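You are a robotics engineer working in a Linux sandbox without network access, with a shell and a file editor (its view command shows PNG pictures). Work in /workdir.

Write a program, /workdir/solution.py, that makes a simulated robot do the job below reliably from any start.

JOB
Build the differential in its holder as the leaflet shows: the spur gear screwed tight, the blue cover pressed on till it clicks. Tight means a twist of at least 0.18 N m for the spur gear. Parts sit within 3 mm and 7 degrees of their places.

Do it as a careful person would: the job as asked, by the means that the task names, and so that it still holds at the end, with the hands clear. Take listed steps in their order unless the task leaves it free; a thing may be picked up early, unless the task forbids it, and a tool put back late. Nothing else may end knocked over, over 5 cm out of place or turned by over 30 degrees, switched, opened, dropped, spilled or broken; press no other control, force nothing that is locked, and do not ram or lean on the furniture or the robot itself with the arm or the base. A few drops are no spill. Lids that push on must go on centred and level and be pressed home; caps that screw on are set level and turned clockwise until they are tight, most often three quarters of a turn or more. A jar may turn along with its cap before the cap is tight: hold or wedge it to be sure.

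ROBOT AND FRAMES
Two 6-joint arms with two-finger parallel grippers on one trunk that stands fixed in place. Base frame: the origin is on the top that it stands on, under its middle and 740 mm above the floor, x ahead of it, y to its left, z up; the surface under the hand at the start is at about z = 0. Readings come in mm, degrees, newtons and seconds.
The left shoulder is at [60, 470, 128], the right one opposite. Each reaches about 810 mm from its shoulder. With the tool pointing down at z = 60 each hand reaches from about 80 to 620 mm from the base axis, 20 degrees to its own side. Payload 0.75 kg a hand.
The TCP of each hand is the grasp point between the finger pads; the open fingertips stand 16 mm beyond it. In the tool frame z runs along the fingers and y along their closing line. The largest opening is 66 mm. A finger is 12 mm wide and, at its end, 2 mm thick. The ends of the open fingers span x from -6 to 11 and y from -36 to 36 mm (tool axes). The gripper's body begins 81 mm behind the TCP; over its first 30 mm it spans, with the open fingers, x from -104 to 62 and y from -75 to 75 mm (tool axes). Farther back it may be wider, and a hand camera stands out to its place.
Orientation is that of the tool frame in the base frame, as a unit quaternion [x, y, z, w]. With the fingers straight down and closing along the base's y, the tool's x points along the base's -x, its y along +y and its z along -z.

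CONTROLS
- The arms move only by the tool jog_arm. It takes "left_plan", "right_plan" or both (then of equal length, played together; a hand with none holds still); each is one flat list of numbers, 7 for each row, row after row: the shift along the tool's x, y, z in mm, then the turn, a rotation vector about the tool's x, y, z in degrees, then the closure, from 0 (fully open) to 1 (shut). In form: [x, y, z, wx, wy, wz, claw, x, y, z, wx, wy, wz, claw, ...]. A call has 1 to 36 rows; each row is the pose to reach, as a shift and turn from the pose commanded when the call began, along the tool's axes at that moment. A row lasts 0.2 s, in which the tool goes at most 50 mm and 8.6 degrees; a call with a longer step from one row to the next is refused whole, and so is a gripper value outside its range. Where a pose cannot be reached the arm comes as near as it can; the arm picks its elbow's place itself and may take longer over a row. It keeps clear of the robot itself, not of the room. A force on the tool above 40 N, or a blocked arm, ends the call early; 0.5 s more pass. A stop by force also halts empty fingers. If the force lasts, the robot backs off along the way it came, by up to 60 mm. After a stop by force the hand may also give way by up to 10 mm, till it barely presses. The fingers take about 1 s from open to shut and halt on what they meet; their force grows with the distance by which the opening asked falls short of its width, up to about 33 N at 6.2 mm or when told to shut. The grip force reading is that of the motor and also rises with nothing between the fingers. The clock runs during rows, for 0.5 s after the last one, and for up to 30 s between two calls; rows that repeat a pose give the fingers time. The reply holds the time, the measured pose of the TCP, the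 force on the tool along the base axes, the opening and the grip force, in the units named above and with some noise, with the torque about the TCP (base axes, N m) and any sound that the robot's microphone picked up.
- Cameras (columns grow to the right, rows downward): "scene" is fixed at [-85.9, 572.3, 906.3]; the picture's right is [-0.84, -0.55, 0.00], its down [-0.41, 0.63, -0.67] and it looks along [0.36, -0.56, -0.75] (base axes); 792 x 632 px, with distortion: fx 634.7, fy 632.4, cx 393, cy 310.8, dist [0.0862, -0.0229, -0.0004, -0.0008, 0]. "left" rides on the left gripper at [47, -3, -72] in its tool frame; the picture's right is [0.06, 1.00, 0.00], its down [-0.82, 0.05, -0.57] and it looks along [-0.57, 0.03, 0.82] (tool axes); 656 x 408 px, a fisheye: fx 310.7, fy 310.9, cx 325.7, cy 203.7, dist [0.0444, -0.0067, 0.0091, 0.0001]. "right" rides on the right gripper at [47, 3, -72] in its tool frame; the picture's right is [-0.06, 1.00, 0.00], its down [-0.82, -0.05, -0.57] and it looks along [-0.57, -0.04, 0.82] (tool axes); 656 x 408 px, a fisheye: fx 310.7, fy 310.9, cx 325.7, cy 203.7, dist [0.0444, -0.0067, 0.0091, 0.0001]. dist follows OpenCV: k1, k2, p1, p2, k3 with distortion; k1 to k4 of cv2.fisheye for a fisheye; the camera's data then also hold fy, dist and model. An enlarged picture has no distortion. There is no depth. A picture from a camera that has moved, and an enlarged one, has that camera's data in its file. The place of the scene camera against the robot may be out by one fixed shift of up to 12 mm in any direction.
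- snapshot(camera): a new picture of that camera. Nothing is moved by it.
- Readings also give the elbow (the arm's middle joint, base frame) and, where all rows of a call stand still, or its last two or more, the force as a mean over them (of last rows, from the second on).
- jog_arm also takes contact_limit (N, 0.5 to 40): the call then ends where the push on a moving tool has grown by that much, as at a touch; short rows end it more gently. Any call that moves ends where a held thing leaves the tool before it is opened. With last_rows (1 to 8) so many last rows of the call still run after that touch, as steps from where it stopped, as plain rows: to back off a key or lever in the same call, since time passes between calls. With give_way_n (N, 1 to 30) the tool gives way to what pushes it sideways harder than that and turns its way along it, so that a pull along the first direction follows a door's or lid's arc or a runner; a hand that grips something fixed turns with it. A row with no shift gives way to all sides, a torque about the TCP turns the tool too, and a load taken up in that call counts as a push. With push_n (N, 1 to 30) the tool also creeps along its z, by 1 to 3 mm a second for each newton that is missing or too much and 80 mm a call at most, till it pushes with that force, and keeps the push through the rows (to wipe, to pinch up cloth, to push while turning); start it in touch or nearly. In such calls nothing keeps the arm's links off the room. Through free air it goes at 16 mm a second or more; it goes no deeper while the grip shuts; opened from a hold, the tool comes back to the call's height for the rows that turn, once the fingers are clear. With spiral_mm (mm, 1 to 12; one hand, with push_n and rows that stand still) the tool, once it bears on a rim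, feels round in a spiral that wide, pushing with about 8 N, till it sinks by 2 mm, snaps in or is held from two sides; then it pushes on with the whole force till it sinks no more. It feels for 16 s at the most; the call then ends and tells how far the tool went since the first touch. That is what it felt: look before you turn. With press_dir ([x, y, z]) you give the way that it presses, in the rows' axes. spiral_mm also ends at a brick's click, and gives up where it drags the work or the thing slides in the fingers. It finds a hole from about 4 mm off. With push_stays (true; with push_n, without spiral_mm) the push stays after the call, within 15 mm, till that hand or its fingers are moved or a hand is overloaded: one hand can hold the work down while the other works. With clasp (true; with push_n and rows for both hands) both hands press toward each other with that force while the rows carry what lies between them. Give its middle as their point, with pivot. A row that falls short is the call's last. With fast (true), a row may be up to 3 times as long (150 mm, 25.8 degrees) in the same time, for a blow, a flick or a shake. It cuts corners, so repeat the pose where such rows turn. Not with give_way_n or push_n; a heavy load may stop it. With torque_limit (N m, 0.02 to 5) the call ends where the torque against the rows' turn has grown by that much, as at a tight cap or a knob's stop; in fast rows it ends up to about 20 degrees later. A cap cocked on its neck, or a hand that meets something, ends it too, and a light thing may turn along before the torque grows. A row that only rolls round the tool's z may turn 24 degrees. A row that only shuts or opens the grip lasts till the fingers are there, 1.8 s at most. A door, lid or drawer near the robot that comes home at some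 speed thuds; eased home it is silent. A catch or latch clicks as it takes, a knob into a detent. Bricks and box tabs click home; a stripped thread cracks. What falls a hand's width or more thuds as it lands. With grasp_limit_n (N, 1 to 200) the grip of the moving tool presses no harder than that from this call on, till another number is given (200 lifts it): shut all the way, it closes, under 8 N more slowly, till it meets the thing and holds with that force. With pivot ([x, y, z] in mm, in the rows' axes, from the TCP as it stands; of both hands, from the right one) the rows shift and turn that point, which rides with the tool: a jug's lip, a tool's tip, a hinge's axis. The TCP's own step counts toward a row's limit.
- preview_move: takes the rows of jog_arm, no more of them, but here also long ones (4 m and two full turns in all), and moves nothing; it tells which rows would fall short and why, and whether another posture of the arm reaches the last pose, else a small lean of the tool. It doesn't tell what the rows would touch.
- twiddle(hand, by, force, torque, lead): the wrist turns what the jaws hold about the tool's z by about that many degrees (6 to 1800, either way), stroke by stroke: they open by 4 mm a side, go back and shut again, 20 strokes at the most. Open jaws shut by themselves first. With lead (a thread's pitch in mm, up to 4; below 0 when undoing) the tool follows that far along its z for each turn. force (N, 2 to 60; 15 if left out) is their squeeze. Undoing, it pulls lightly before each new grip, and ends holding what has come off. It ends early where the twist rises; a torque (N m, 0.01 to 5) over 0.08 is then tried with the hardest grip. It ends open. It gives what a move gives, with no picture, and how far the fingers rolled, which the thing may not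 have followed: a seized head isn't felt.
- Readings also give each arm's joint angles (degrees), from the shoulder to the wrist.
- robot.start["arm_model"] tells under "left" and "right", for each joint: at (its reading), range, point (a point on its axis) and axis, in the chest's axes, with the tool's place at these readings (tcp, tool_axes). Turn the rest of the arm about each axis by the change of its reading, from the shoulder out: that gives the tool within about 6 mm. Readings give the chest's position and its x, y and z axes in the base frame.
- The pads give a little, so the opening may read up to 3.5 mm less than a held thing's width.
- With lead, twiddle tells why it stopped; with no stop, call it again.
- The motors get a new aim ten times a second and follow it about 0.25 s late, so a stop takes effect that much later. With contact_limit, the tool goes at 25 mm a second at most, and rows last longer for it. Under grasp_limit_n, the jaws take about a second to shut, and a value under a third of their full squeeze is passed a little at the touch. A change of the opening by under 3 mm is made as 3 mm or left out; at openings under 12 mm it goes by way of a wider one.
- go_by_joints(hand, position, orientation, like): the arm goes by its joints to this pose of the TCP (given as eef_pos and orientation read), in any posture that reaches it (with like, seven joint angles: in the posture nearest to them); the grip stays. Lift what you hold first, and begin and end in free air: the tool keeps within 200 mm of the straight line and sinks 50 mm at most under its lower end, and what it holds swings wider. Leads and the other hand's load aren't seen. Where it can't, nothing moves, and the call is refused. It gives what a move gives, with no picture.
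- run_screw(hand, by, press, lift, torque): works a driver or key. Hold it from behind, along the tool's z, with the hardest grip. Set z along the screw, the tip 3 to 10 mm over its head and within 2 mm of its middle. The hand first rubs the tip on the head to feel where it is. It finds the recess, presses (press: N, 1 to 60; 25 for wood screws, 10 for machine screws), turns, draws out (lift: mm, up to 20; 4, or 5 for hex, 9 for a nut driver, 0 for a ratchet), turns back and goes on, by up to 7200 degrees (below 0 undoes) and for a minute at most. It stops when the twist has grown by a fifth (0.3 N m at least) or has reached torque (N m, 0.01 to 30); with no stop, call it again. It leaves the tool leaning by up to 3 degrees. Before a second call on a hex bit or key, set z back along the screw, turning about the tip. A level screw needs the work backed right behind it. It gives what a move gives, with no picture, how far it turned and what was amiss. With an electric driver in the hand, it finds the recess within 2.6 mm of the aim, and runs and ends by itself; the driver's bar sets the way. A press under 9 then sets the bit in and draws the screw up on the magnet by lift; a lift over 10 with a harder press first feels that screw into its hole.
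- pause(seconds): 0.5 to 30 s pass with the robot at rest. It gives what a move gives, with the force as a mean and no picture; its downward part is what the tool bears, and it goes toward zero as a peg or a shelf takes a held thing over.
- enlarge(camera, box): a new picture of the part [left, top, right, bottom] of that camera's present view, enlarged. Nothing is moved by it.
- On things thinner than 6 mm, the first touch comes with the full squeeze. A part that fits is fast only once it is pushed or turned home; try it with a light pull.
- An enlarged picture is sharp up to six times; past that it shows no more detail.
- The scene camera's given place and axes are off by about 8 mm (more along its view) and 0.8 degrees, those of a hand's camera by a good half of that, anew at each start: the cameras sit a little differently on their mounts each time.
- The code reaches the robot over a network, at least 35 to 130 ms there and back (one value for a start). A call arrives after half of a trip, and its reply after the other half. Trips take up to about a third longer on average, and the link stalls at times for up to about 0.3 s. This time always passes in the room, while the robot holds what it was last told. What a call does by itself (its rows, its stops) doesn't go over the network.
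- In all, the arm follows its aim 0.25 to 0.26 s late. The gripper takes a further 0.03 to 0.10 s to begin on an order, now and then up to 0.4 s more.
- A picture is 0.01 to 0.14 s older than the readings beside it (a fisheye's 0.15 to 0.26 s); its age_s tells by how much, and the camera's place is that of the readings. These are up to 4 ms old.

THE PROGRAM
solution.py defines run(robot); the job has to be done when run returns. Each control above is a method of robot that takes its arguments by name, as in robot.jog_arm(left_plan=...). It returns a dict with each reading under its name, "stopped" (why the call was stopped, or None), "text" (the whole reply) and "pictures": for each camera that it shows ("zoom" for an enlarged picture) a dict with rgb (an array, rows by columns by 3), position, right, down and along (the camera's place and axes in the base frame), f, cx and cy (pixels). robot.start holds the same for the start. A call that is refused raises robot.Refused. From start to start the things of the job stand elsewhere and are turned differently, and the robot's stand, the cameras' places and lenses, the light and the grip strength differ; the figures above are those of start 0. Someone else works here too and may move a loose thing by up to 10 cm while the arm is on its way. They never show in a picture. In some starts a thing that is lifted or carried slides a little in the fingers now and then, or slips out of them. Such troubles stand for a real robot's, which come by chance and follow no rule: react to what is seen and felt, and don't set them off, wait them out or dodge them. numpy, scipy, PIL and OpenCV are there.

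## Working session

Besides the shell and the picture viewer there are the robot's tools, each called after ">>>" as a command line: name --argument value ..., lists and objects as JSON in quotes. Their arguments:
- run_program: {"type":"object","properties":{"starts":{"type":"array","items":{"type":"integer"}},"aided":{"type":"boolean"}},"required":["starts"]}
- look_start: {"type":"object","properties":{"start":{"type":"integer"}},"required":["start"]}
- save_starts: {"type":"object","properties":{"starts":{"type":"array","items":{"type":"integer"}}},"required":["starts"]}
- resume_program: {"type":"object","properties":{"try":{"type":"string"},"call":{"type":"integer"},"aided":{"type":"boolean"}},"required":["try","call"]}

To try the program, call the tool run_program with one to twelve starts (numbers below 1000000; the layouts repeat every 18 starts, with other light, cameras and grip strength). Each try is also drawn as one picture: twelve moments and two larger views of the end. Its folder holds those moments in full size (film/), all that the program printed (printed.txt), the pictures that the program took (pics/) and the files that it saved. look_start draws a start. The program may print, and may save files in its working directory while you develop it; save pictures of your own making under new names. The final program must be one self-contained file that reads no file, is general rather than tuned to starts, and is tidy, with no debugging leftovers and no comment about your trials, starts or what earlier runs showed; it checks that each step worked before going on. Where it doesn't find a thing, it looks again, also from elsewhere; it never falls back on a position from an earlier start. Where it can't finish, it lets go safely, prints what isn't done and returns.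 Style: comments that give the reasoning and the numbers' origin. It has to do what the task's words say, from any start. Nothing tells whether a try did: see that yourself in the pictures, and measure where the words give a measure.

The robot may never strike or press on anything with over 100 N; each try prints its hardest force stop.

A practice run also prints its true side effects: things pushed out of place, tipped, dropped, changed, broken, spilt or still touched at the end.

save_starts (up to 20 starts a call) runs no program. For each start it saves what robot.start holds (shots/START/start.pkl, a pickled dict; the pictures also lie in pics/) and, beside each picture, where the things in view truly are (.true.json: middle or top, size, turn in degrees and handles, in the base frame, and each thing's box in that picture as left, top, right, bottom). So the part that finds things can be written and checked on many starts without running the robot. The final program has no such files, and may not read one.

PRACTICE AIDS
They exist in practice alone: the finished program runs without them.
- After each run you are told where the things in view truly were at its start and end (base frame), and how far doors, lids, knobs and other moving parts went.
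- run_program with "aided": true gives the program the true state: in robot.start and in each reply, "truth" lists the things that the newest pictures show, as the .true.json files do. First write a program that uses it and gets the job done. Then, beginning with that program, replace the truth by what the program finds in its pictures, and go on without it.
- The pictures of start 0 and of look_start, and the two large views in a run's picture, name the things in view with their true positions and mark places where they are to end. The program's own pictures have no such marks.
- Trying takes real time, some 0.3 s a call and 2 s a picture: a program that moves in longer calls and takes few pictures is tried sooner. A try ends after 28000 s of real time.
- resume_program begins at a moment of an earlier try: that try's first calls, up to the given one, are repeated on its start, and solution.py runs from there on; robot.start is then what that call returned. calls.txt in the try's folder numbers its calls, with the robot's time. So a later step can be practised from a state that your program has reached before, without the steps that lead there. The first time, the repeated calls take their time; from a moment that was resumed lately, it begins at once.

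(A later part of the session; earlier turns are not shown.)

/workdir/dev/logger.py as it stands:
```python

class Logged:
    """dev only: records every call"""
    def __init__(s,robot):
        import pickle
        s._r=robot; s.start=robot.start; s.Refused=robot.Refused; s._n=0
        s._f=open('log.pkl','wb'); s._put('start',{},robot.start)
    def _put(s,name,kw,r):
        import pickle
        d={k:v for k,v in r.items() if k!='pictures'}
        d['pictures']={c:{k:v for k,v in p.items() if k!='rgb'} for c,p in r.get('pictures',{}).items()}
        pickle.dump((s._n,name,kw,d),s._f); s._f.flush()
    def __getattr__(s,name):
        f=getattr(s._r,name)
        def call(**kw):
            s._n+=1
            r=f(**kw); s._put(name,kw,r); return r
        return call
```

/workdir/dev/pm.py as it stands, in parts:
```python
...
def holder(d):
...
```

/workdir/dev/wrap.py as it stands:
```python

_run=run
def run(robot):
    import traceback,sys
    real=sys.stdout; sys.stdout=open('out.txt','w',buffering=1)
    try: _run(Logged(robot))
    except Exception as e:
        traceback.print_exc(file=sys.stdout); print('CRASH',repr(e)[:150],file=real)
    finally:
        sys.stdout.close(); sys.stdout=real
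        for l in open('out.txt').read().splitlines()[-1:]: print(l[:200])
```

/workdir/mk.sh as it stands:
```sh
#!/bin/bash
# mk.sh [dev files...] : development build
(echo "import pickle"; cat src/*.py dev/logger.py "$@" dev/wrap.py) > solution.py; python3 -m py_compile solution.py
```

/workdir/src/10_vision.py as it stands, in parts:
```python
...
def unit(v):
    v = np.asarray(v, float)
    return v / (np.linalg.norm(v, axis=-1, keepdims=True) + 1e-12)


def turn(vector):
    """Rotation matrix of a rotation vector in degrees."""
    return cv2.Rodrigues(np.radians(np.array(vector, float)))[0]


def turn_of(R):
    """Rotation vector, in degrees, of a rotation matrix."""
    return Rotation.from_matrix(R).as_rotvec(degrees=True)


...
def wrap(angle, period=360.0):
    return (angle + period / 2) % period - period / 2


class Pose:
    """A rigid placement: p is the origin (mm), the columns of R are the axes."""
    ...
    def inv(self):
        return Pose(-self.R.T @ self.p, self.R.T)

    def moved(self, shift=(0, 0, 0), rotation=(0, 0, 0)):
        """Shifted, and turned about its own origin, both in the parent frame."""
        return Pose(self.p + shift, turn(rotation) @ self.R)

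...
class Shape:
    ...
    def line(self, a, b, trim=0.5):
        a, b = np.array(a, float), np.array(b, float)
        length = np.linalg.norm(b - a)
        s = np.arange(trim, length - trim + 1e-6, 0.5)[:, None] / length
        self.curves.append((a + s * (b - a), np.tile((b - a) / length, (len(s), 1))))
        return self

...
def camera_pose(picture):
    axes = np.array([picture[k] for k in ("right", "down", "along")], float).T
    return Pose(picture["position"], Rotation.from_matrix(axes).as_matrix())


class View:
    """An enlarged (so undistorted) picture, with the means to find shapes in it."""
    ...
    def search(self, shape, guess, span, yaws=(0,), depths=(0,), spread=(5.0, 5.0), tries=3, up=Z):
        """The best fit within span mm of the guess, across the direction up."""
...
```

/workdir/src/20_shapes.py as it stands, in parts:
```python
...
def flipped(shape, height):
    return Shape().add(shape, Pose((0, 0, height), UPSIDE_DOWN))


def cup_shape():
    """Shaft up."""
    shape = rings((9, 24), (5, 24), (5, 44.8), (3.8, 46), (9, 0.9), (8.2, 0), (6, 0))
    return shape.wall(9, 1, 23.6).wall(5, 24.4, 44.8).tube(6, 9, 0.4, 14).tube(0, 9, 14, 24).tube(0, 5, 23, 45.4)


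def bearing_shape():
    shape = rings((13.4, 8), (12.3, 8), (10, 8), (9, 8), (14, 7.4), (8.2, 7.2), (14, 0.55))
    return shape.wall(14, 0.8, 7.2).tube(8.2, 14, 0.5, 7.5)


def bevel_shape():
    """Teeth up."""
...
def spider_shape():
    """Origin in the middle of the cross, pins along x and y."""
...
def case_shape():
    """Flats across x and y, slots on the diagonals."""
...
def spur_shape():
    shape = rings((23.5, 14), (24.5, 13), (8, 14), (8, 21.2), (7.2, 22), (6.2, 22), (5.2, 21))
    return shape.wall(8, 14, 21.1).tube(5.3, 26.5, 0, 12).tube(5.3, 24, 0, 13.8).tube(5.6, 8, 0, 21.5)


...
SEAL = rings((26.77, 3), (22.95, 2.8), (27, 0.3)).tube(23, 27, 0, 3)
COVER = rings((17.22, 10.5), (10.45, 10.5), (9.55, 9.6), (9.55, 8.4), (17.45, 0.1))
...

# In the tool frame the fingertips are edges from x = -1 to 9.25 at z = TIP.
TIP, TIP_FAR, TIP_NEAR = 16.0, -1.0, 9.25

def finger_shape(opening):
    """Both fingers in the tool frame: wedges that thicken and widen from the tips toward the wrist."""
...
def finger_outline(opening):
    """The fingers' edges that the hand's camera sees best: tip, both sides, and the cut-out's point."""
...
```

```bash
cd /workdir
python3 - <<'EOF'
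s=open('/workdir/src/20_shapes.py').read()
s=s.replace('''# In the tool frame the fingertips are edges from x = -1 to 9.25 at z = TIP.
TIP, TIP_FAR, TIP_NEAR = 16.0, -1.0, 9.25''','''# In the tool frame the fingertips are edges along x at z = TIP; PINCH is midway between them.
TIP, TIP_FAR, TIP_NEAR = 16.0, -1.35, 8.9
PINCH = np.array([(TIP_FAR + TIP_NEAR) / 2, 0, TIP])''')
open('/workdir/src/20_shapes.py','w').write(s)
EOF
cat > src/30_arm.py <<'EOF'


# ---------------------------------------------------------------------------------------------------
# The arms.

DOWN = np.diag([-1.0, 1.0, -1.0])
OPEN = 66.0
JOINTS = [0, 1, 3, 4, 5, 6]              # the readings hold a seventh joint that never moves
# Measured by ramping each joint: how far it trails its aim through friction (degrees, either way),
# and its stiffness (N m per radian).
FRICTION = np.array([0.3, 0.8, 0.4, 0.25, 0.15, 0.25])
STIFFNESS = np.array([40.0, 140.0, 130.0, 10.0, 37.0, 10.0])
# Upper arm and forearm make 606 mm; at 578 the elbow is still bent by 35 degrees.
STRETCH, WRIST = 578.0, np.array([0, 0, -200.0])
NEAR_BOX = [178, 0, 478, 250]            # the part of a hand's picture round and beyond the fingertips


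class Trouble(Exception):
    """A step didn't go as planned; it may be tried again."""


def between(a, b, share):
    return Pose(a.p + share * (b.p - a.p), turn(share * turn_of(b.R @ a.R.T)) @ a.R)


def gap(a, b):
    """Distance (mm) and angle (degrees) between two poses."""
    return np.linalg.norm(b.p - a.p), np.linalg.norm(turn_of(b.R @ a.R.T))


def bearing_of(v):
    return np.degrees(np.arctan2(v[1], v[0]))


def hand_at(point, facing, lean=0.0):
    """Tool pose with the fingertips at point. facing is the compass bearing toward which the camera
    looks; lean tips the fingers that way, about their closing line."""
    R = turn(Z * facing) @ turn(-Y * lean) @ DOWN
    return Pose(np.array(point, float) - R @ PINCH, R)


class Arm:
    """One arm. Its readings are off by a fixed angle in each joint (offset, found by Job.calibrate);
    pose and all goals are true poses, with that taken out."""

    def __init__(self, robot, side):
        self.robot, self.side = robot, side
        start = robot.start
        model = start["arm_model"][side]
        chest = Pose(start["chest position"], np.array(start["chest axes"]).T)
        self.zero, self.limits = np.array(model["at"])[JOINTS], np.array(model["range"])[JOINTS]
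        self.points = chest(np.array(model["point"])[JOINTS])
        self.axes = unit(np.array(model["axis"])[JOINTS] @ chest.R.T)
        self.tool = chest * Pose(model["tcp"], Rotation.from_matrix(np.array(model["tool_axes"]).T).as_matrix())
        self.shoulder, self.sign = self.points[1], np.sign(self.points[1][1])
        self.offset, self.sag, self.way = np.zeros(6), np.array([0, -0.8, 0, 0, 0, 0]), np.zeros(6)
        self.take(start)
        self.eye = self.pose.inv() * camera_pose(start["pictures"][side])
        self.aim, self.claw = None, 0.0

    def take(self, reply):
        """Note a reply. The joint angles are worked back from the pose, which is read more finely."""
        self.reply = reply
        read = Pose(reply[self.side + "_eef_pos"], Rotation.from_quat(reply[self.side + "_orientation"]).as_matrix())
        self.q = self.inverse(read, np.array(reply[self.side + "_joint angles"])[JOINTS])
        self.width = reply[self.side + "_gripper_width"]

    @property
    def pose(self):
        return self.forward(self.q + self.offset)[0]

    @property
    def tips(self):
        return self.pose(PINCH)

    def forward(self, q):
        """The tool's pose at these joint angles, and its Jacobian (mm and radians per radian)."""
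        chain, axes, points = Pose(), [], []
        for axis, point, angle in zip(self.axes, self.points, q - self.zero):
            axes.append(chain.R @ axis)
            points.append(chain(point))
            R = turn(axis * angle)
            chain = chain * Pose(point - R @ point, R)
        pose = chain * self.tool
        return pose, np.c_[np.cross(axes, pose.p - np.array(points)), axes].T

    def inverse(self, pose, q):
        """Joint angles for a pose, by Newton's method from q."""
        q = np.array(q, float)
        for _ in range(30):
            now, J = self.forward(q)
            step = np.degrees(np.linalg.solve(J, np.r_[pose.p - now.p, np.radians(turn_of(pose.R @ now.R.T))]))
            size = np.abs(step).max()
            q += step * min(1, 15 / (size + 1e-9))
            if size < 0.05:
                return q
        raise Trouble("a pose is out of reach")

    def outward(self, point):
        return bearing_of(point - self.shoulder)

    def stretch(self, pose):
        return np.linalg.norm(pose(WRIST) - self.shoulder)

    def posture(self, pose):
        """True joint angles for a pose: elbow up, and the wrist rolled by less than half a turn."""
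        if self.stretch(pose) > STRETCH + 18:
            raise Trouble("a pose is out of reach")
        q = np.array([0, 20.0, 75, 0, 85, 0])
        q[0] = self.axes[0, 2] * wrap(self.outward(pose(WRIST)) - self.outward(self.forward(q)[0].p))
        now, J = self.forward(q)
        q[5] = np.sign(J[5, 5]) * wrap(pose.yaw - now.yaw)
        q = self.inverse(pose, q)
        if (q < self.limits[:, 0] + 3).any() or (q > self.limits[:, 1] - 3).any():
            raise Trouble("a pose is beyond a joint's range")
        return q

    def anchor(self):
        """Rows count from the commanded pose, which no reading tells; so command a known one."""
        self.aim_q = self.q + self.sag
        self.aim, self.way = self.forward(self.aim_q)[0], np.zeros(6)
        try:
            self.take(self.robot.go_by_joints(hand=self.side, position=self.aim.p.tolist(),
                                              orientation=Rotation.from_matrix(self.aim.R).as_quat().tolist()))
        except self.robot.Refused:
            self.aim_q = self.q.copy()
            self.aim = self.forward(self.q)[0]

    def send(self, aims, **options):
        """Command a run of joint aims, cut up to suit the limits on rows (50 mm, 8.6 degrees) and calls."""
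        poses = [self.aim]
        for q in aims:
            last, pose = poses[-1], self.forward(q)[0]
            distance, angle = gap(last, pose)
            n = int(max(distance / 45, angle / 8.3)) + 1
            poses += [between(last, pose, (i + 1) / n) for i in range(n)]
        for i in range(1, len(poses), 36):
            steps = [self.aim.inv() * pose for pose in poses[i:i + 36]]
            rows = [float(v) for step in steps for v in (*step.p, *turn_of(step.R), self.claw)]
            self.take(self.robot.jog_arm(**{self.side + "_plan": rows}, **options))
            self.aim = poses[i + len(steps) - 1]
            if self.reply["stopped"]:
                why = self.reply["stopped"]
                self.anchor()
                raise Trouble(why)
        self.aim_q = np.array(aims[-1])

    def load(self, force, q):
        """The turn of the joints' aims (degrees) that presses the fingertips with this force."""
        pose, J = self.forward(q)
        torque = J.T @ np.r_[force, np.cross(pose.R @ PINCH, force)] / 1000
        return np.degrees(torque / STIFFNESS)

    def move(self, goal, speed=30.0, touching=False, push=0.0):
        """Go straight to goal, at up to speed mm a row, easing in and out.

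        Each joint's aim is set ahead of its path by its sag under gravity (learnt from the last free
        move) and by its friction in the way it is going. With push, the move ends pressing down with
        so many newtons; the aims for that come from the joints' stiffness, since an aim that merely
        lay deeper would also shove sideways."""
        if self.aim is None:
            self.anchor()
        start, first, last = self.pose, self.q + self.offset, self.posture(goal)
        distance = np.linalg.norm(goal.p - start.p)
        n = int(max(1.5 * distance / speed, np.abs(last - first)[3:].max() / 5, 0.8 * np.sqrt(distance), push / 2)) + 2
        t = np.arange(1, n + 1) / n
        shares, path = t * t * (3 - 2 * t), [first]
        for share in shares:
            R = self.forward(first + share * (last - first))[0].R
            path.append(self.inverse(Pose(start.p + share * (goal.p - start.p), R), path[-1]))
        moving, aims, bend = np.ptp(path, axis=0) > 0.02, [], self.load(-Z * push, last)
        for share, before, q in zip(shares, path, path[1:]):
            self.way = np.where(moving, np.sign(q - before), self.way)
            aims.append(q - self.offset + self.sag + FRICTION * self.way + share * bend)
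        self.send(aims + aims[-1:])
        if not (touching or push):
            sag = self.aim_q - self.q - FRICTION * self.way
            if np.abs(sag - self.sag).max() > 3 or np.linalg.norm(self.pose.p - goal.p) > 20:
                self.anchor()
                raise Trouble("the arm didn't get where it was sent")
            self.sag = sag

    def settle(self, goal, within=1.0, tries=4, speed=30.0):
        """Move, and repeat while the reading is off: each command lands with about 1 mm of scatter."""
        for _ in range(tries):
            self.move(goal, speed)
            if np.linalg.norm(self.pose.p - goal.p) < within:
                break

    def shift(self, by, **options):
        self.move(self.pose.moved(by), **options)

    def grip(self, opening, **options):
        self.claw = float(np.clip(1 - opening / OPEN, 0, 1))
        self.send([self.aim_q] * 2, **options)

    def look(self, box=NEAR_BOX):
        view = View(self.robot.enlarge(camera=self.side, box=box)["pictures"]["zoom"])
        view.tool = self.pose
        view.cam = view.tool * self.eye
        view.blockers = [(finger_shape(self.width), view.tool)]
        return view

    def calibrate_eye(self):
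        """The camera's given place is some millimetres off; its view of the fingers puts that right."""
        view = self.look()
        view.cam, view.blockers = self.eye, []
        fit = view.search(finger_outline(self.width), Pose(), 14, depths=np.arange(-12, 13, 3), spread=(6, 0.5))
        if fit.support > 0.55:
            self.eye = fit.inv() * self.eye
        return fit.support > 0.55
EOF
cat > src/40_parts.py <<'EOF'


# ---------------------------------------------------------------------------------------------------
# The parts, in the leaflet's order. Heights are those of a part's origin above the table, in the holder.

class Part:
    def __init__(self, name, shape, radius, height, width, grip, clear, entry, release, seat,
                 corners=None, facings=(60, 75, 45, 90), squeeze=200, base=0.0):
        self.name, self.shape, self.radius, self.height = name, shape, radius, height
        self.width, self.grip = width, grip      # its width between the fingertips, and their height on it
        self.clear = clear                       # above this it can be moved sideways
        self.entry = entry                       # here it meets the close fit
        self.release, self.seat = release, seat  # where it is let go, and where it belongs
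        self.corners = corners                   # if not round: its turn against the holder, every 90 degrees
        self.facings, self.squeeze = facings, squeeze
        self.base = base                         # its origin's height when it lies on the table
        self.place = None                        # where it was last seen


def make_parts():
    cup, bearing, bevel = cup_shape(), bearing_shape(), bevel_shape()
    return [
        Part("lower drive cup", cup, 9, 46, 10, 33, 48.5, 30.3, 8, 6),
        Part("lower bearing", bearing, 14, 8, 28, 3.5, 52, 33.2, 31.5, 30.3, facings=(75, 90, 60)),
        Part("case", case_shape(), 27, 38, 48, 19, 52, 52, 31, 30.3, corners=0, facings=(90,)),
        Part("lower bevel gear", bevel, 18, 8, 35.6, 0.3, 68.3, 68.3, 68.8, 44.3),
        Part("spider", spider_shape(), 22, 8, 44.2, -1.5, 76, 70.8, 70.6, 56.8, corners=45, facings=(45,), base=7.5),
        Part("upper bevel gear", flipped(bevel, 8), 18, 8, 35.6, 4.7, 68.3, 64, 64.3, 61.3),
        Part("seal ring", SEAL, 27, 3, 54, 0.3, 69.5, 68.3, 59.5, 58.3, squeeze=6),
        Part("spur gear", spur_shape(), 28.5, 22, 16, 15.5, 69.5, 68.3, 63, 61.3),
        Part("upper bearing", bearing, 14, 8, 28, 3, 83.3, 83.3, 76, 75.3),
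        Part("cover", COVER, 17.5, 10.5, 35, 4, 83.3, 83.3, 77, 75.3),
        Part("upper drive cup", flipped(cup, 46), 9, 46, 18, 33, 86, 83.3, 63, 61.3),
    ]
EOF
```

```text
(no output)
```

```bash
cd /workdir; ls; ls src dev runs; cat mk.sh; cat src/10_vision.py
```

```text
__pycache__
dev
mk.sh
pics
runs
shots
solution.py
src
start0
dev:
ba.py
base0.py
dims.pkl
e1.py
e2.py
e3.py
e4.py
e5.py
e6.py
e7.py
e8.py
fing.py
kin.py
logger.py
mont.py
obs.pkl
plot.py
pm.py
showobs.py
util.py
vz.py
wrap.py

runs:
002_start0
003_start4
004_start0
005_start0
006_start0
006_start1
006_start8
007_start0
008_start11
008_start16
008_start4
008_start5
008_start7
009_start0
009_start1
010_start0
011_start0
012_start0
012_start1
012_start8
012_start9
013_start0
013_start1
013_start9
014_start0
014_start9
015_start0
015_start9

src:
10_vision.py
20_shapes.py
30_arm.py
40_parts.py
#!/bin/bash
# mk.sh [dev files...] : development build
(echo "import pickle"; cat src/*.py dev/logger.py "$@" dev/wrap.py) > solution.py; python3 -m py_compile solution.py
import numpy as np
import cv2
from scipy.spatial.transform import Rotation

X, Y, Z = np.eye(3)


def unit(v):
    v = np.asarray(v, float)
    return v / (np.linalg.norm(v, axis=-1, keepdims=True) + 1e-12)


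def turn(vector):
    """Rotation matrix of a rotation vector in degrees."""
    return cv2.Rodrigues(np.radians(np.array(vector, float)))[0]


def turn_of(R):
    """Rotation vector, in degrees, of a rotation matrix."""
    return Rotation.from_matrix(R).as_rotvec(degrees=True)


def swing(a, b):
    """Smallest rotation vector (degrees) that takes direction a to direction b."""
    c = np.cross(unit(a), unit(b))
    return unit(c) * np.degrees(np.arctan2(np.linalg.norm(c), unit(a) @ unit(b)))


def wrap(angle, period=360.0):
    return (angle + period / 2) % period - period / 2


class Pose:
    """A rigid placement: p is the origin (mm), the columns of R are the axes."""

    def __init__(self, p=(0, 0, 0), R=np.eye(3)):
        self.p, self.R = np.array(p, float), np.array(R, float)

    def __mul__(self, other):
        return Pose(self.p + self.R @ other.p, self.R @ other.R)

    def __call__(self, points):
        return np.asarray(points, float) @ self.R.T + self.p

    def inv(self):
        return Pose(-self.R.T @ self.p, self.R.T)

    def moved(self, shift=(0, 0, 0), rotation=(0, 0, 0)):
        """Shifted, and turned about its own origin, both in the parent frame."""
        return Pose(self.p + shift, turn(rotation) @ self.R)

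    @property
    def axis(self):
        return self.R[:, 2]

    @property
    def yaw(self):
        R = turn(swing(self.axis, Z if self.axis[2] > 0 else -Z)) @ self.R
        return np.degrees(np.arctan2(R[1, 0], R[0, 0]))


def flat(x, y, z=0.0, yaw=0.0):
    return Pose((x, y, z), turn(Z * yaw))


class Shape:
    """Edges and rough solids of a thing, in its own frame (z up, origin under its middle)."""

    def __init__(self):
        self.curves, self.walls, self.solids = [], [], []

    def ring(self, r, z, at=(0, 0), keep=None):
        a = np.linspace(0, 2 * np.pi, max(16, int(2 * np.pi * r / 0.5)), endpoint=False)
        if keep is not None:
            a = a[keep(np.degrees(a))]
        c, s = np.cos(a), np.sin(a)
        self.curves.append((np.c_[at[0] + r * c, at[1] + r * s, z + 0 * a], np.c_[-s, c, 0 * a]))
        return self

    def line(self, a, b, trim=0.5):
        a, b = np.array(a, float), np.array(b, float)
        length = np.linalg.norm(b - a)
        s = np.arange(trim, length - trim + 1e-6, 0.5)[:, None] / length
        self.curves.append((a + s * (b - a), np.tile((b - a) / length, (len(s), 1))))
        return self

    def wall(self, r, z0, z1, at=(0, 0)):
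        """A cylinder's side, which shows as two outline strokes that depend on the view."""
        self.walls.append((r, np.array([*at, z0], float), np.array([*at, z1], float)))
        return self

    def tube(self, inner, outer, z0, z1, at=(0, 0)):
        """A solid that hides what lies behind it; a little undersize so that it spares its own edges."""
        def inside(P, m=0.25):
            r = np.hypot(P[..., 0] - at[0], P[..., 1] - at[1])
            return (r > (inner + m if inner else -1)) & (r < outer - m) & (P[..., 2] > z0 - 0.01) & (P[..., 2] < z1 - m)
        self.solids.append(inside)
        return self

    def block(self, low, high):
        low, high = np.array(low) + 0.25, np.array(high) - 0.25
        self.solids.append(lambda P: ((P > low) & (P < high)).all(-1))
        return self

    def add(self, other, pose, edges=True):
        if edges:
            self.curves += [(pose(P), T @ pose.R.T) for P, T in other.curves]
            self.walls += [(r, pose(a), pose(b)) for r, a, b in other.walls]
        back = pose.inv()
        self.solids.append(lambda P: other.inside(back(P)))
        return self

    def inside(self, P):
        hit = np.zeros(P.shape[:-1], bool)
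        for solid in self.solids:
            hit |= solid(P)
        return hit

    def edges(self, eye):
        """Edge points and their tangents, with the outlines as seen from eye."""
        curves = list(self.curves)
        for r, a, b in self.walls:
            axis = unit(b - a)
            d = eye - a - (eye - a) @ axis * axis
            reach = np.linalg.norm(d)
            if reach > 1.3 * r:
                for side in (1, -1):
                    out = r * (r / reach * unit(d) + side * np.sqrt(1 - (r / reach) ** 2) * np.cross(axis, unit(d)))
                    curves += Shape().line(a + out, b + out).curves
        self.ids = np.concatenate([np.full(len(c[0]), i) for i, c in enumerate(curves)])
        return np.vstack([c[0] for c in curves]), np.vstack([c[1] for c in curves])


def camera_pose(picture):
    axes = np.array([picture[k] for k in ("right", "down", "along")], float).T
    return Pose(picture["position"], Rotation.from_matrix(axes).as_matrix())


class View:
    """An enlarged (so undistorted) picture, with the means to find shapes in it."""

    def __init__(self, picture):
        self.rgb = np.ascontiguousarray(picture["rgb"])
        self.cam = camera_pose(picture)
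        self.f, self.c = float(picture["f"]), np.array([picture["cx"], picture["cy"]], float)
        self.size = np.array(self.rgb.shape[1::-1])
        self.blockers = []
        self._tensors = {}

    def project(self, P):
        Q = (np.asarray(P) - self.cam.p) @ self.cam.R
        return self.f * Q[..., :2] / np.maximum(Q[..., 2:], 1.0) + self.c

    def ray(self, uv):
        d = (np.asarray(uv, float) - self.c) / self.f
        return unit(np.concatenate([d, np.ones(d.shape[:-1] + (1,))], -1) @ self.cam.R.T)

    def pixel_mm(self, point):
        return (point - self.cam.p) @ self.cam.axis / self.f

    def tensor(self, blur):
        """Colour gradients' outer product. The square root evens out grain between dark and light."""
        if blur not in self._tensors:
            image = cv2.GaussianBlur(np.sqrt(self.rgb.astype(np.float32) + 6), (0, 0), blur)
            gx, gy = (cv2.Sobel(image, cv2.CV_32F, *d) * (blur / 8) for d in ((1, 0), (0, 1)))
            self._tensors[blur] = np.dstack([(gx * gx).mean(2), (gx * gy).mean(2), (gy * gy).mean(2)])
        return self._tensors[blur]

    def contrast(self, uv, normal, blur):
        """Gradient across an edge of this normal at uv (2-D arrays of points), less that along it."""
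        t = cv2.remap(self.tensor(blur), uv.astype(np.float32), None, cv2.INTER_LINEAR)
        nx, ny = normal[..., 0], normal[..., 1]
        across = t[..., 0] * nx * nx + 2 * t[..., 1] * nx * ny + t[..., 2] * ny * ny
        along = t[..., 0] + t[..., 2] - across
        return np.maximum(np.sqrt(np.maximum(across, 0)) - 1.5 * np.sqrt(np.maximum(along, 0)), 0)

    def visible(self, shape, pose, count):
        """About count edge points of the shape (own frame) that nothing known hides, with tangents."""
        eye = pose.inv()(self.cam.p)
        P, T = shape.edges(eye)
        ids = shape.ids
        uv = self.project(pose(P))
        keep = np.flatnonzero(((uv > 4) & (uv < self.size - 5)).all(1))
        keep = keep[::max(1, len(keep) // (2 * count))]
        P, T, ids = P[keep], T[keep], ids[keep]
        steps = np.r_[0.5:6:0.6, 6:30:1.2, 30:130:2.5]
        rays = P[:, None] + steps[:, None] * unit(eye - P)[:, None]
        hidden = shape.inside(rays).any(1)
        for other, place in self.blockers:
            hidden |= other.inside((place.inv() * pose)(rays)).any(1)
        self.ids, self.keep = ids[~hidden], keep[~hidden]
        return P[~hidden], T[~hidden]

    def normals(self, P, T):
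        uv = self.project(P)
        d = unit(self.project(P + 0.05 * T) - uv)
        return uv, np.stack([-d[..., 1], d[..., 0]], -1)

    def scores(self, shape, pose, shifts, blur, count=150):
        """Mean edge support (0 to 1) of the shape at pose, for each of many shifts."""
        P, T = self.visible(shape, pose, count)
        if len(P) < 12:
            return np.zeros(len(shifts))
        P = pose(P)
        _, normal = self.normals(P, T @ pose.R.T)
        out = []
        for i in range(0, len(shifts), 4000):
            e = self.contrast(self.project(P + shifts[i:i + 4000, None]), normal, blur)
            out.append((e / (e + EDGE)).mean(1))
        return np.concatenate(out)

    def refine(self, shape, start, prior=None, spread=(5.0, 5.0), reach=6.0, count=350):
        """Pull the shape's edges onto the picture's, from reach pixels away.

        Each edge point weighs all the gradient peaks on its normal by strength and nearness, and the
        nearness scale shrinks round by round. spread (mm, degrees; one value or three of each) says how
        far the pose may be from prior. The result carries the share of edge points that found an edge."""
        prior = prior or start
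        stiffness = 1 / np.r_[np.broadcast_to(spread[0], 3), np.radians(np.broadcast_to(spread[1], 3))] ** 2
        pose = Pose(start.p, start.R)
        pose.support, pose.points, pose.sigma = 0.0, 0, np.full(6, 99.0)
        scales = np.r_[np.geomspace(max(reach / 2, 0.8), 0.7, 6), 0.7]
        for i, scale in enumerate(scales):
            if i % 3 == 0:
                P0, T0 = self.visible(shape, pose, count)
            if len(P0) < 20:
                break
            P = pose(P0)
            uv, normal = self.normals(P, T0 @ pose.R.T)
            s = np.arange(-np.ceil(3 * scale + 1), np.ceil(3 * scale + 1) + 0.1, 0.5)
            e = self.contrast(uv[:, None] + s[:, None] * normal[:, None], normal[:, None], 1.0)
            left, mid, right = e[:, :-2], e[:, 1:-1], e[:, 2:]
            peak = (mid > left) & (mid >= right)
            place = s[1:-1] + 0.25 * (left - right) / np.minimum(left - 2 * mid + right, -1e-9) * peak
            strength = peak * mid ** 2 / (mid ** 2 + EDGE ** 2)
            Q = (P - self.cam.p) @ self.cam.R
            g = np.c_[normal, -(normal * Q[:, :2]).sum(1) / Q[:, 2]] * (self.f / Q[:, 2:]) @ self.cam.R.T
            J = np.c_[g, np.cross(P - pose.p, g)]
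            offset = np.r_[pose.p - prior.p, np.radians(turn_of(pose.R @ prior.R.T))]
            step = np.zeros(6)
            for _ in range(5):
                near = strength * np.exp(-0.5 * ((place - (J @ step)[:, None]) / scale) ** 2)
                total = near.sum(1)
                aim = (near * place).sum(1) / (total + 1e-9)
                # Neighbouring points share their errors, so the picture counts as 40 measurements.
                w = total / (total + 0.3) * 40 / len(P) / (0.5 * scale) ** 2
                H = J.T @ (w[:, None] * J) + np.diag(stiffness)
                step = np.linalg.solve(H, J.T @ (w * aim) - stiffness * offset)
            pose = pose.moved(step[:3], np.degrees(step[3:]))
            pose.support, pose.points = float(np.minimum(total, 1).mean()), len(P)
            pose.sigma = np.sqrt(np.diag(np.linalg.inv(H))) * np.repeat([1, 180 / np.pi], 3)
        self.last = (P0, T0, total, aim) if len(P0) >= 20 else None
        return pose

    def search(self, shape, guess, span, yaws=(0,), depths=(0,), spread=(5.0, 5.0), tries=3, up=Z):
        """The best fit within span mm of the guess, across the direction up."""
        pixel = self.pixel_mm(guess.p)
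        blur = 1.5 if span < 60 * pixel else 2.5
        axis = np.arange(-span, span + 1e-6, blur * pixel * 1.2)
        plane = np.stack(np.meshgrid(axis, axis, [0.0]), -1).reshape(-1, 3) @ turn(swing(Z, up)).T
        sight = unit(guess.p - self.cam.p)
        found = []
        for yaw in yaws:
            turned = guess.moved(rotation=guess.axis * yaw)
            for depth in depths:
                start = turned.moved(sight * depth)
                s = self.scores(shape, start, plane, blur, 100).reshape(len(axis), -1)
                tops = np.flatnonzero(s >= cv2.dilate(s, np.ones((5, 5))))
                found += [(s.flat[k], start.moved(plane[k])) for k in tops[np.argsort(-s.flat[tops])[:tries]]]
        found.sort(key=lambda f: -f[0])
        fits = [self.refine(shape, start, spread=spread, reach=3 * blur) for _, start in found[:tries]]
        return max(fits, key=lambda f: f.support)


EDGE = 0.05
```

```bash
cd /workdir; cat src/20_shapes.py; cat src/00* 2>/dev/null
```

```text
# ---------------------------------------------------------------------------------------------------
# The things. All sizes are in mm and were measured from close pictures of them.

UPSIDE_DOWN = turn(X * 180)


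def rings(*pairs, **where):
    shape = Shape()
    for r, z in pairs:
        shape.ring(r, z, **where)
    return shape


def flipped(shape, height):
    return Shape().add(shape, Pose((0, 0, height), UPSIDE_DOWN))


def cup_shape():
    """Shaft up."""
    shape = rings((9, 24), (5, 24), (5, 44.8), (3.8, 46), (9, 0.9), (8.2, 0), (6, 0))
    return shape.wall(9, 1, 23.6).wall(5, 24.4, 44.8).tube(6, 9, 0.4, 14).tube(0, 9, 14, 24).tube(0, 5, 23, 45.4)


def bearing_shape():
    shape = rings((13.4, 8), (12.3, 8), (10, 8), (9, 8), (14, 7.4), (8.2, 7.2), (14, 0.55))
    return shape.wall(14, 0.8, 7.2).tube(8.2, 14, 0.5, 7.5)


def bevel_shape():
    """Teeth up."""
    def cone(P):
        r, z = np.hypot(P[..., 0], P[..., 1]), P[..., 2]
        bore = 5.5 + np.maximum(0, np.abs(z - 4) - 3)
        return (r > bore) & (r < 17.4) & (z > 0.25) & (z < 7.75) & (z < 2.4 + (18 - r) * 0.58)
    shape = rings((9, 8), (6.25, 8), (5.2, 7), (17.7, 3.1), (17.5, 0), (6.25, 0), (5.2, 1))
    shape.solids.append(cone)
    return shape


def spider_shape():
    """Origin in the middle of the cross, pins along x and y."""
    def cone(P):
        z = P[..., 2]
        return (z > 9.9) & (z < 16.5) & (np.hypot(P[..., 0], P[..., 1]) < 0.4 * z + 0.2)
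    arm = rings((2.3, 22.1), (7, 16.75)).wall(2.5, 4.2, 9.2).wall(2.5, 17.4, 21.6).tube(0, 2.5, 0, 22.1)
    arm.solids.append(cone)
    for k in range(10):
        for y in (-0.52, 0.52):
            tooth = flat(0, 0, 0, 18 + 36 * k)
            arm.line(tooth([5, y, 9.45]), tooth([8.22, y, 16.15]))
    shape = Shape().block([-3.5] * 3, [3.5] * 3)
    for k in range(4):
        quarter = flat(0, 0, 0, 90 * k)
        shape.line(quarter([3.5, -3.5, 3.5]), quarter([3.5, 3.5, 3.5])).add(arm, quarter * Pose(R=turn(Y * 90)))
    return shape


def case_shape():
    """Flats across x and y, slots on the diagonals."""
    def body(P):
        x, y, z = np.abs(P[..., 0]), np.abs(P[..., 1]), P[..., 2]
        r = np.hypot(x, y)
        wall = (r > 19.3) & ((z < 23.7) | (np.abs(x - y) > 4.6) & ((z < 27.7) | (z < 37.2) & (r < 22.2)))
        return (z > 9.2) & (np.maximum(x, y) < 23.7) & (r < 26.7) & ((r > 5.5) & (z < 13.7) | wall)
    shape = rings((19, 37), (20, 38), (21.7, 38), (22.5, 37.2), keep=lambda a: np.abs(wrap(a - 45, 90)) > 10.3)
    shape.ring(5.2, 14).solids.append(body)
    for z in (9, 28):
        shape.ring(27, z, keep=lambda a: np.abs(wrap(a, 90)) > 28)
    for k in range(4):
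        side, slot = flat(0, 0, 0, 90 * k), flat(0, 0, 0, 90 * k + 45)
        for z in (9, 28):
            shape.line(side([24, -12.4, z]), side([24, 12.4, z]))
        for s in (1, -1):
            shape.line(side([24, 12.4 * s, 9]), side([24, 12.4 * s, 28]))
            for x in (18.8, 22.3):
                shape.line(slot([x, 2.9 * s, 28.3]), slot([x, 2.9 * s, 37]))
    return shape


def spur_shape():
    shape = rings((23.5, 14), (24.5, 13), (8, 14), (8, 21.2), (7.2, 22), (6.2, 22), (5.2, 21))
    return shape.wall(8, 14, 21.1).tube(5.3, 26.5, 0, 12).tube(5.3, 24, 0, 13.8).tube(5.6, 8, 0, 21.5)


def holder_shape():
    """The plate's long side and the jaws lie along y."""
    shape = rings((21.65, 33), (21.93, 6.45), (15.56, 33.2), (14.2, 31.9), (14.2, 30.3), (10.64, 30.3), (9.44, 29))
    shape.wall(22, 6.5, 32.5).tube(14.3, 22, 0, 32.2).tube(9.5, 22, 0, 29.5).block([-39.4, -54.1, -1], [39.4, 54.1, 6])
    for s in (1, -1):
        shape.line([39.44 * s, -53, 6], [39.44 * s, 53, 6]).line([-38, 54.13 * s, 6], [38, 54.13 * s, 6])
        for y, z in ((33, 48.17), (26.5, 48.17), (24.5, 46.17)):
            shape.line([-10.5, y * s, z], [10.5, y * s, z])
        shape.block([-10.85, min(24.5 * s, 33 * s), 0], [10.85, max(24.5 * s, 33 * s), 47.2])
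        for t in (1, -1):
            shape.ring(3.7, 9.6, (30 * t, 45.3 * s)).line([10.85 * t, 26.6 * s, 48.17], [10.85 * t, 32.5 * s, 48.17])
            for y in (24.5, 33):
                shape.line([10.85 * t, y * s, 7], [10.85 * t, y * s, 46])
    return shape


HOLDER = holder_shape()
SEAL = rings((26.77, 3), (22.95, 2.8), (27, 0.3)).tube(23, 27, 0, 3)
COVER = rings((17.22, 10.5), (10.45, 10.5), (9.55, 9.6), (9.55, 8.4), (17.45, 0.1))
COVER.wall(17.5, 0, 10.1).tube(9.6, 17.5, 8.4, 10.2).tube(14.2, 17.5, 0, 10.2)

# In the tool frame the fingertips are edges along x at z = TIP; PINCH is midway between them.
TIP, TIP_FAR, TIP_NEAR = 16.0, -1.35, 8.9
PINCH = np.array([(TIP_FAR + TIP_NEAR) / 2, 0, TIP])


def finger_shape(opening):
    """Both fingers in the tool frame: wedges that thicken and widen from the tips toward the wrist."""
    def wedges(P, margin=0.6):
        x, y, h = P[..., 0], np.abs(P[..., 1]) - opening / 2, TIP - P[..., 2]
        return ((h > -margin) & (h < 70) & (y > 0.085 * h - margin) & (y < np.minimum(1 + 0.43 * h, 28) + margin)
                & (x > TIP_FAR - 0.32 * h - margin) & (x < TIP_NEAR + 0.21 * h + margin))
    shape = Shape()
    shape.solids.append(wedges)
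    return shape


def finger_outline(opening):
    """The fingers' edges that the hand's camera sees best: tip, both sides, and the cut-out's point."""
    shape = Shape()
    for mirror in ([1, 1, 1], [1, -1, 1]):
        near, far = np.array([TIP_NEAR, opening / 2, TIP]), np.array([TIP_FAR, opening / 2, TIP])
        outer, point = near + [0, 1.04, 0], near + [-6.16, 1.66, -18]
        for start, run in ((near, far - near), (far, [-9.6, 2.55, -30]), (outer, [6.18, 12.84, -30]),
                           (point, [-4.18, 1.18, -12]), (point, [2.3, 1.2, -12])):
            shape.line(start * mirror, (start + run) * mirror)
    return shape
```

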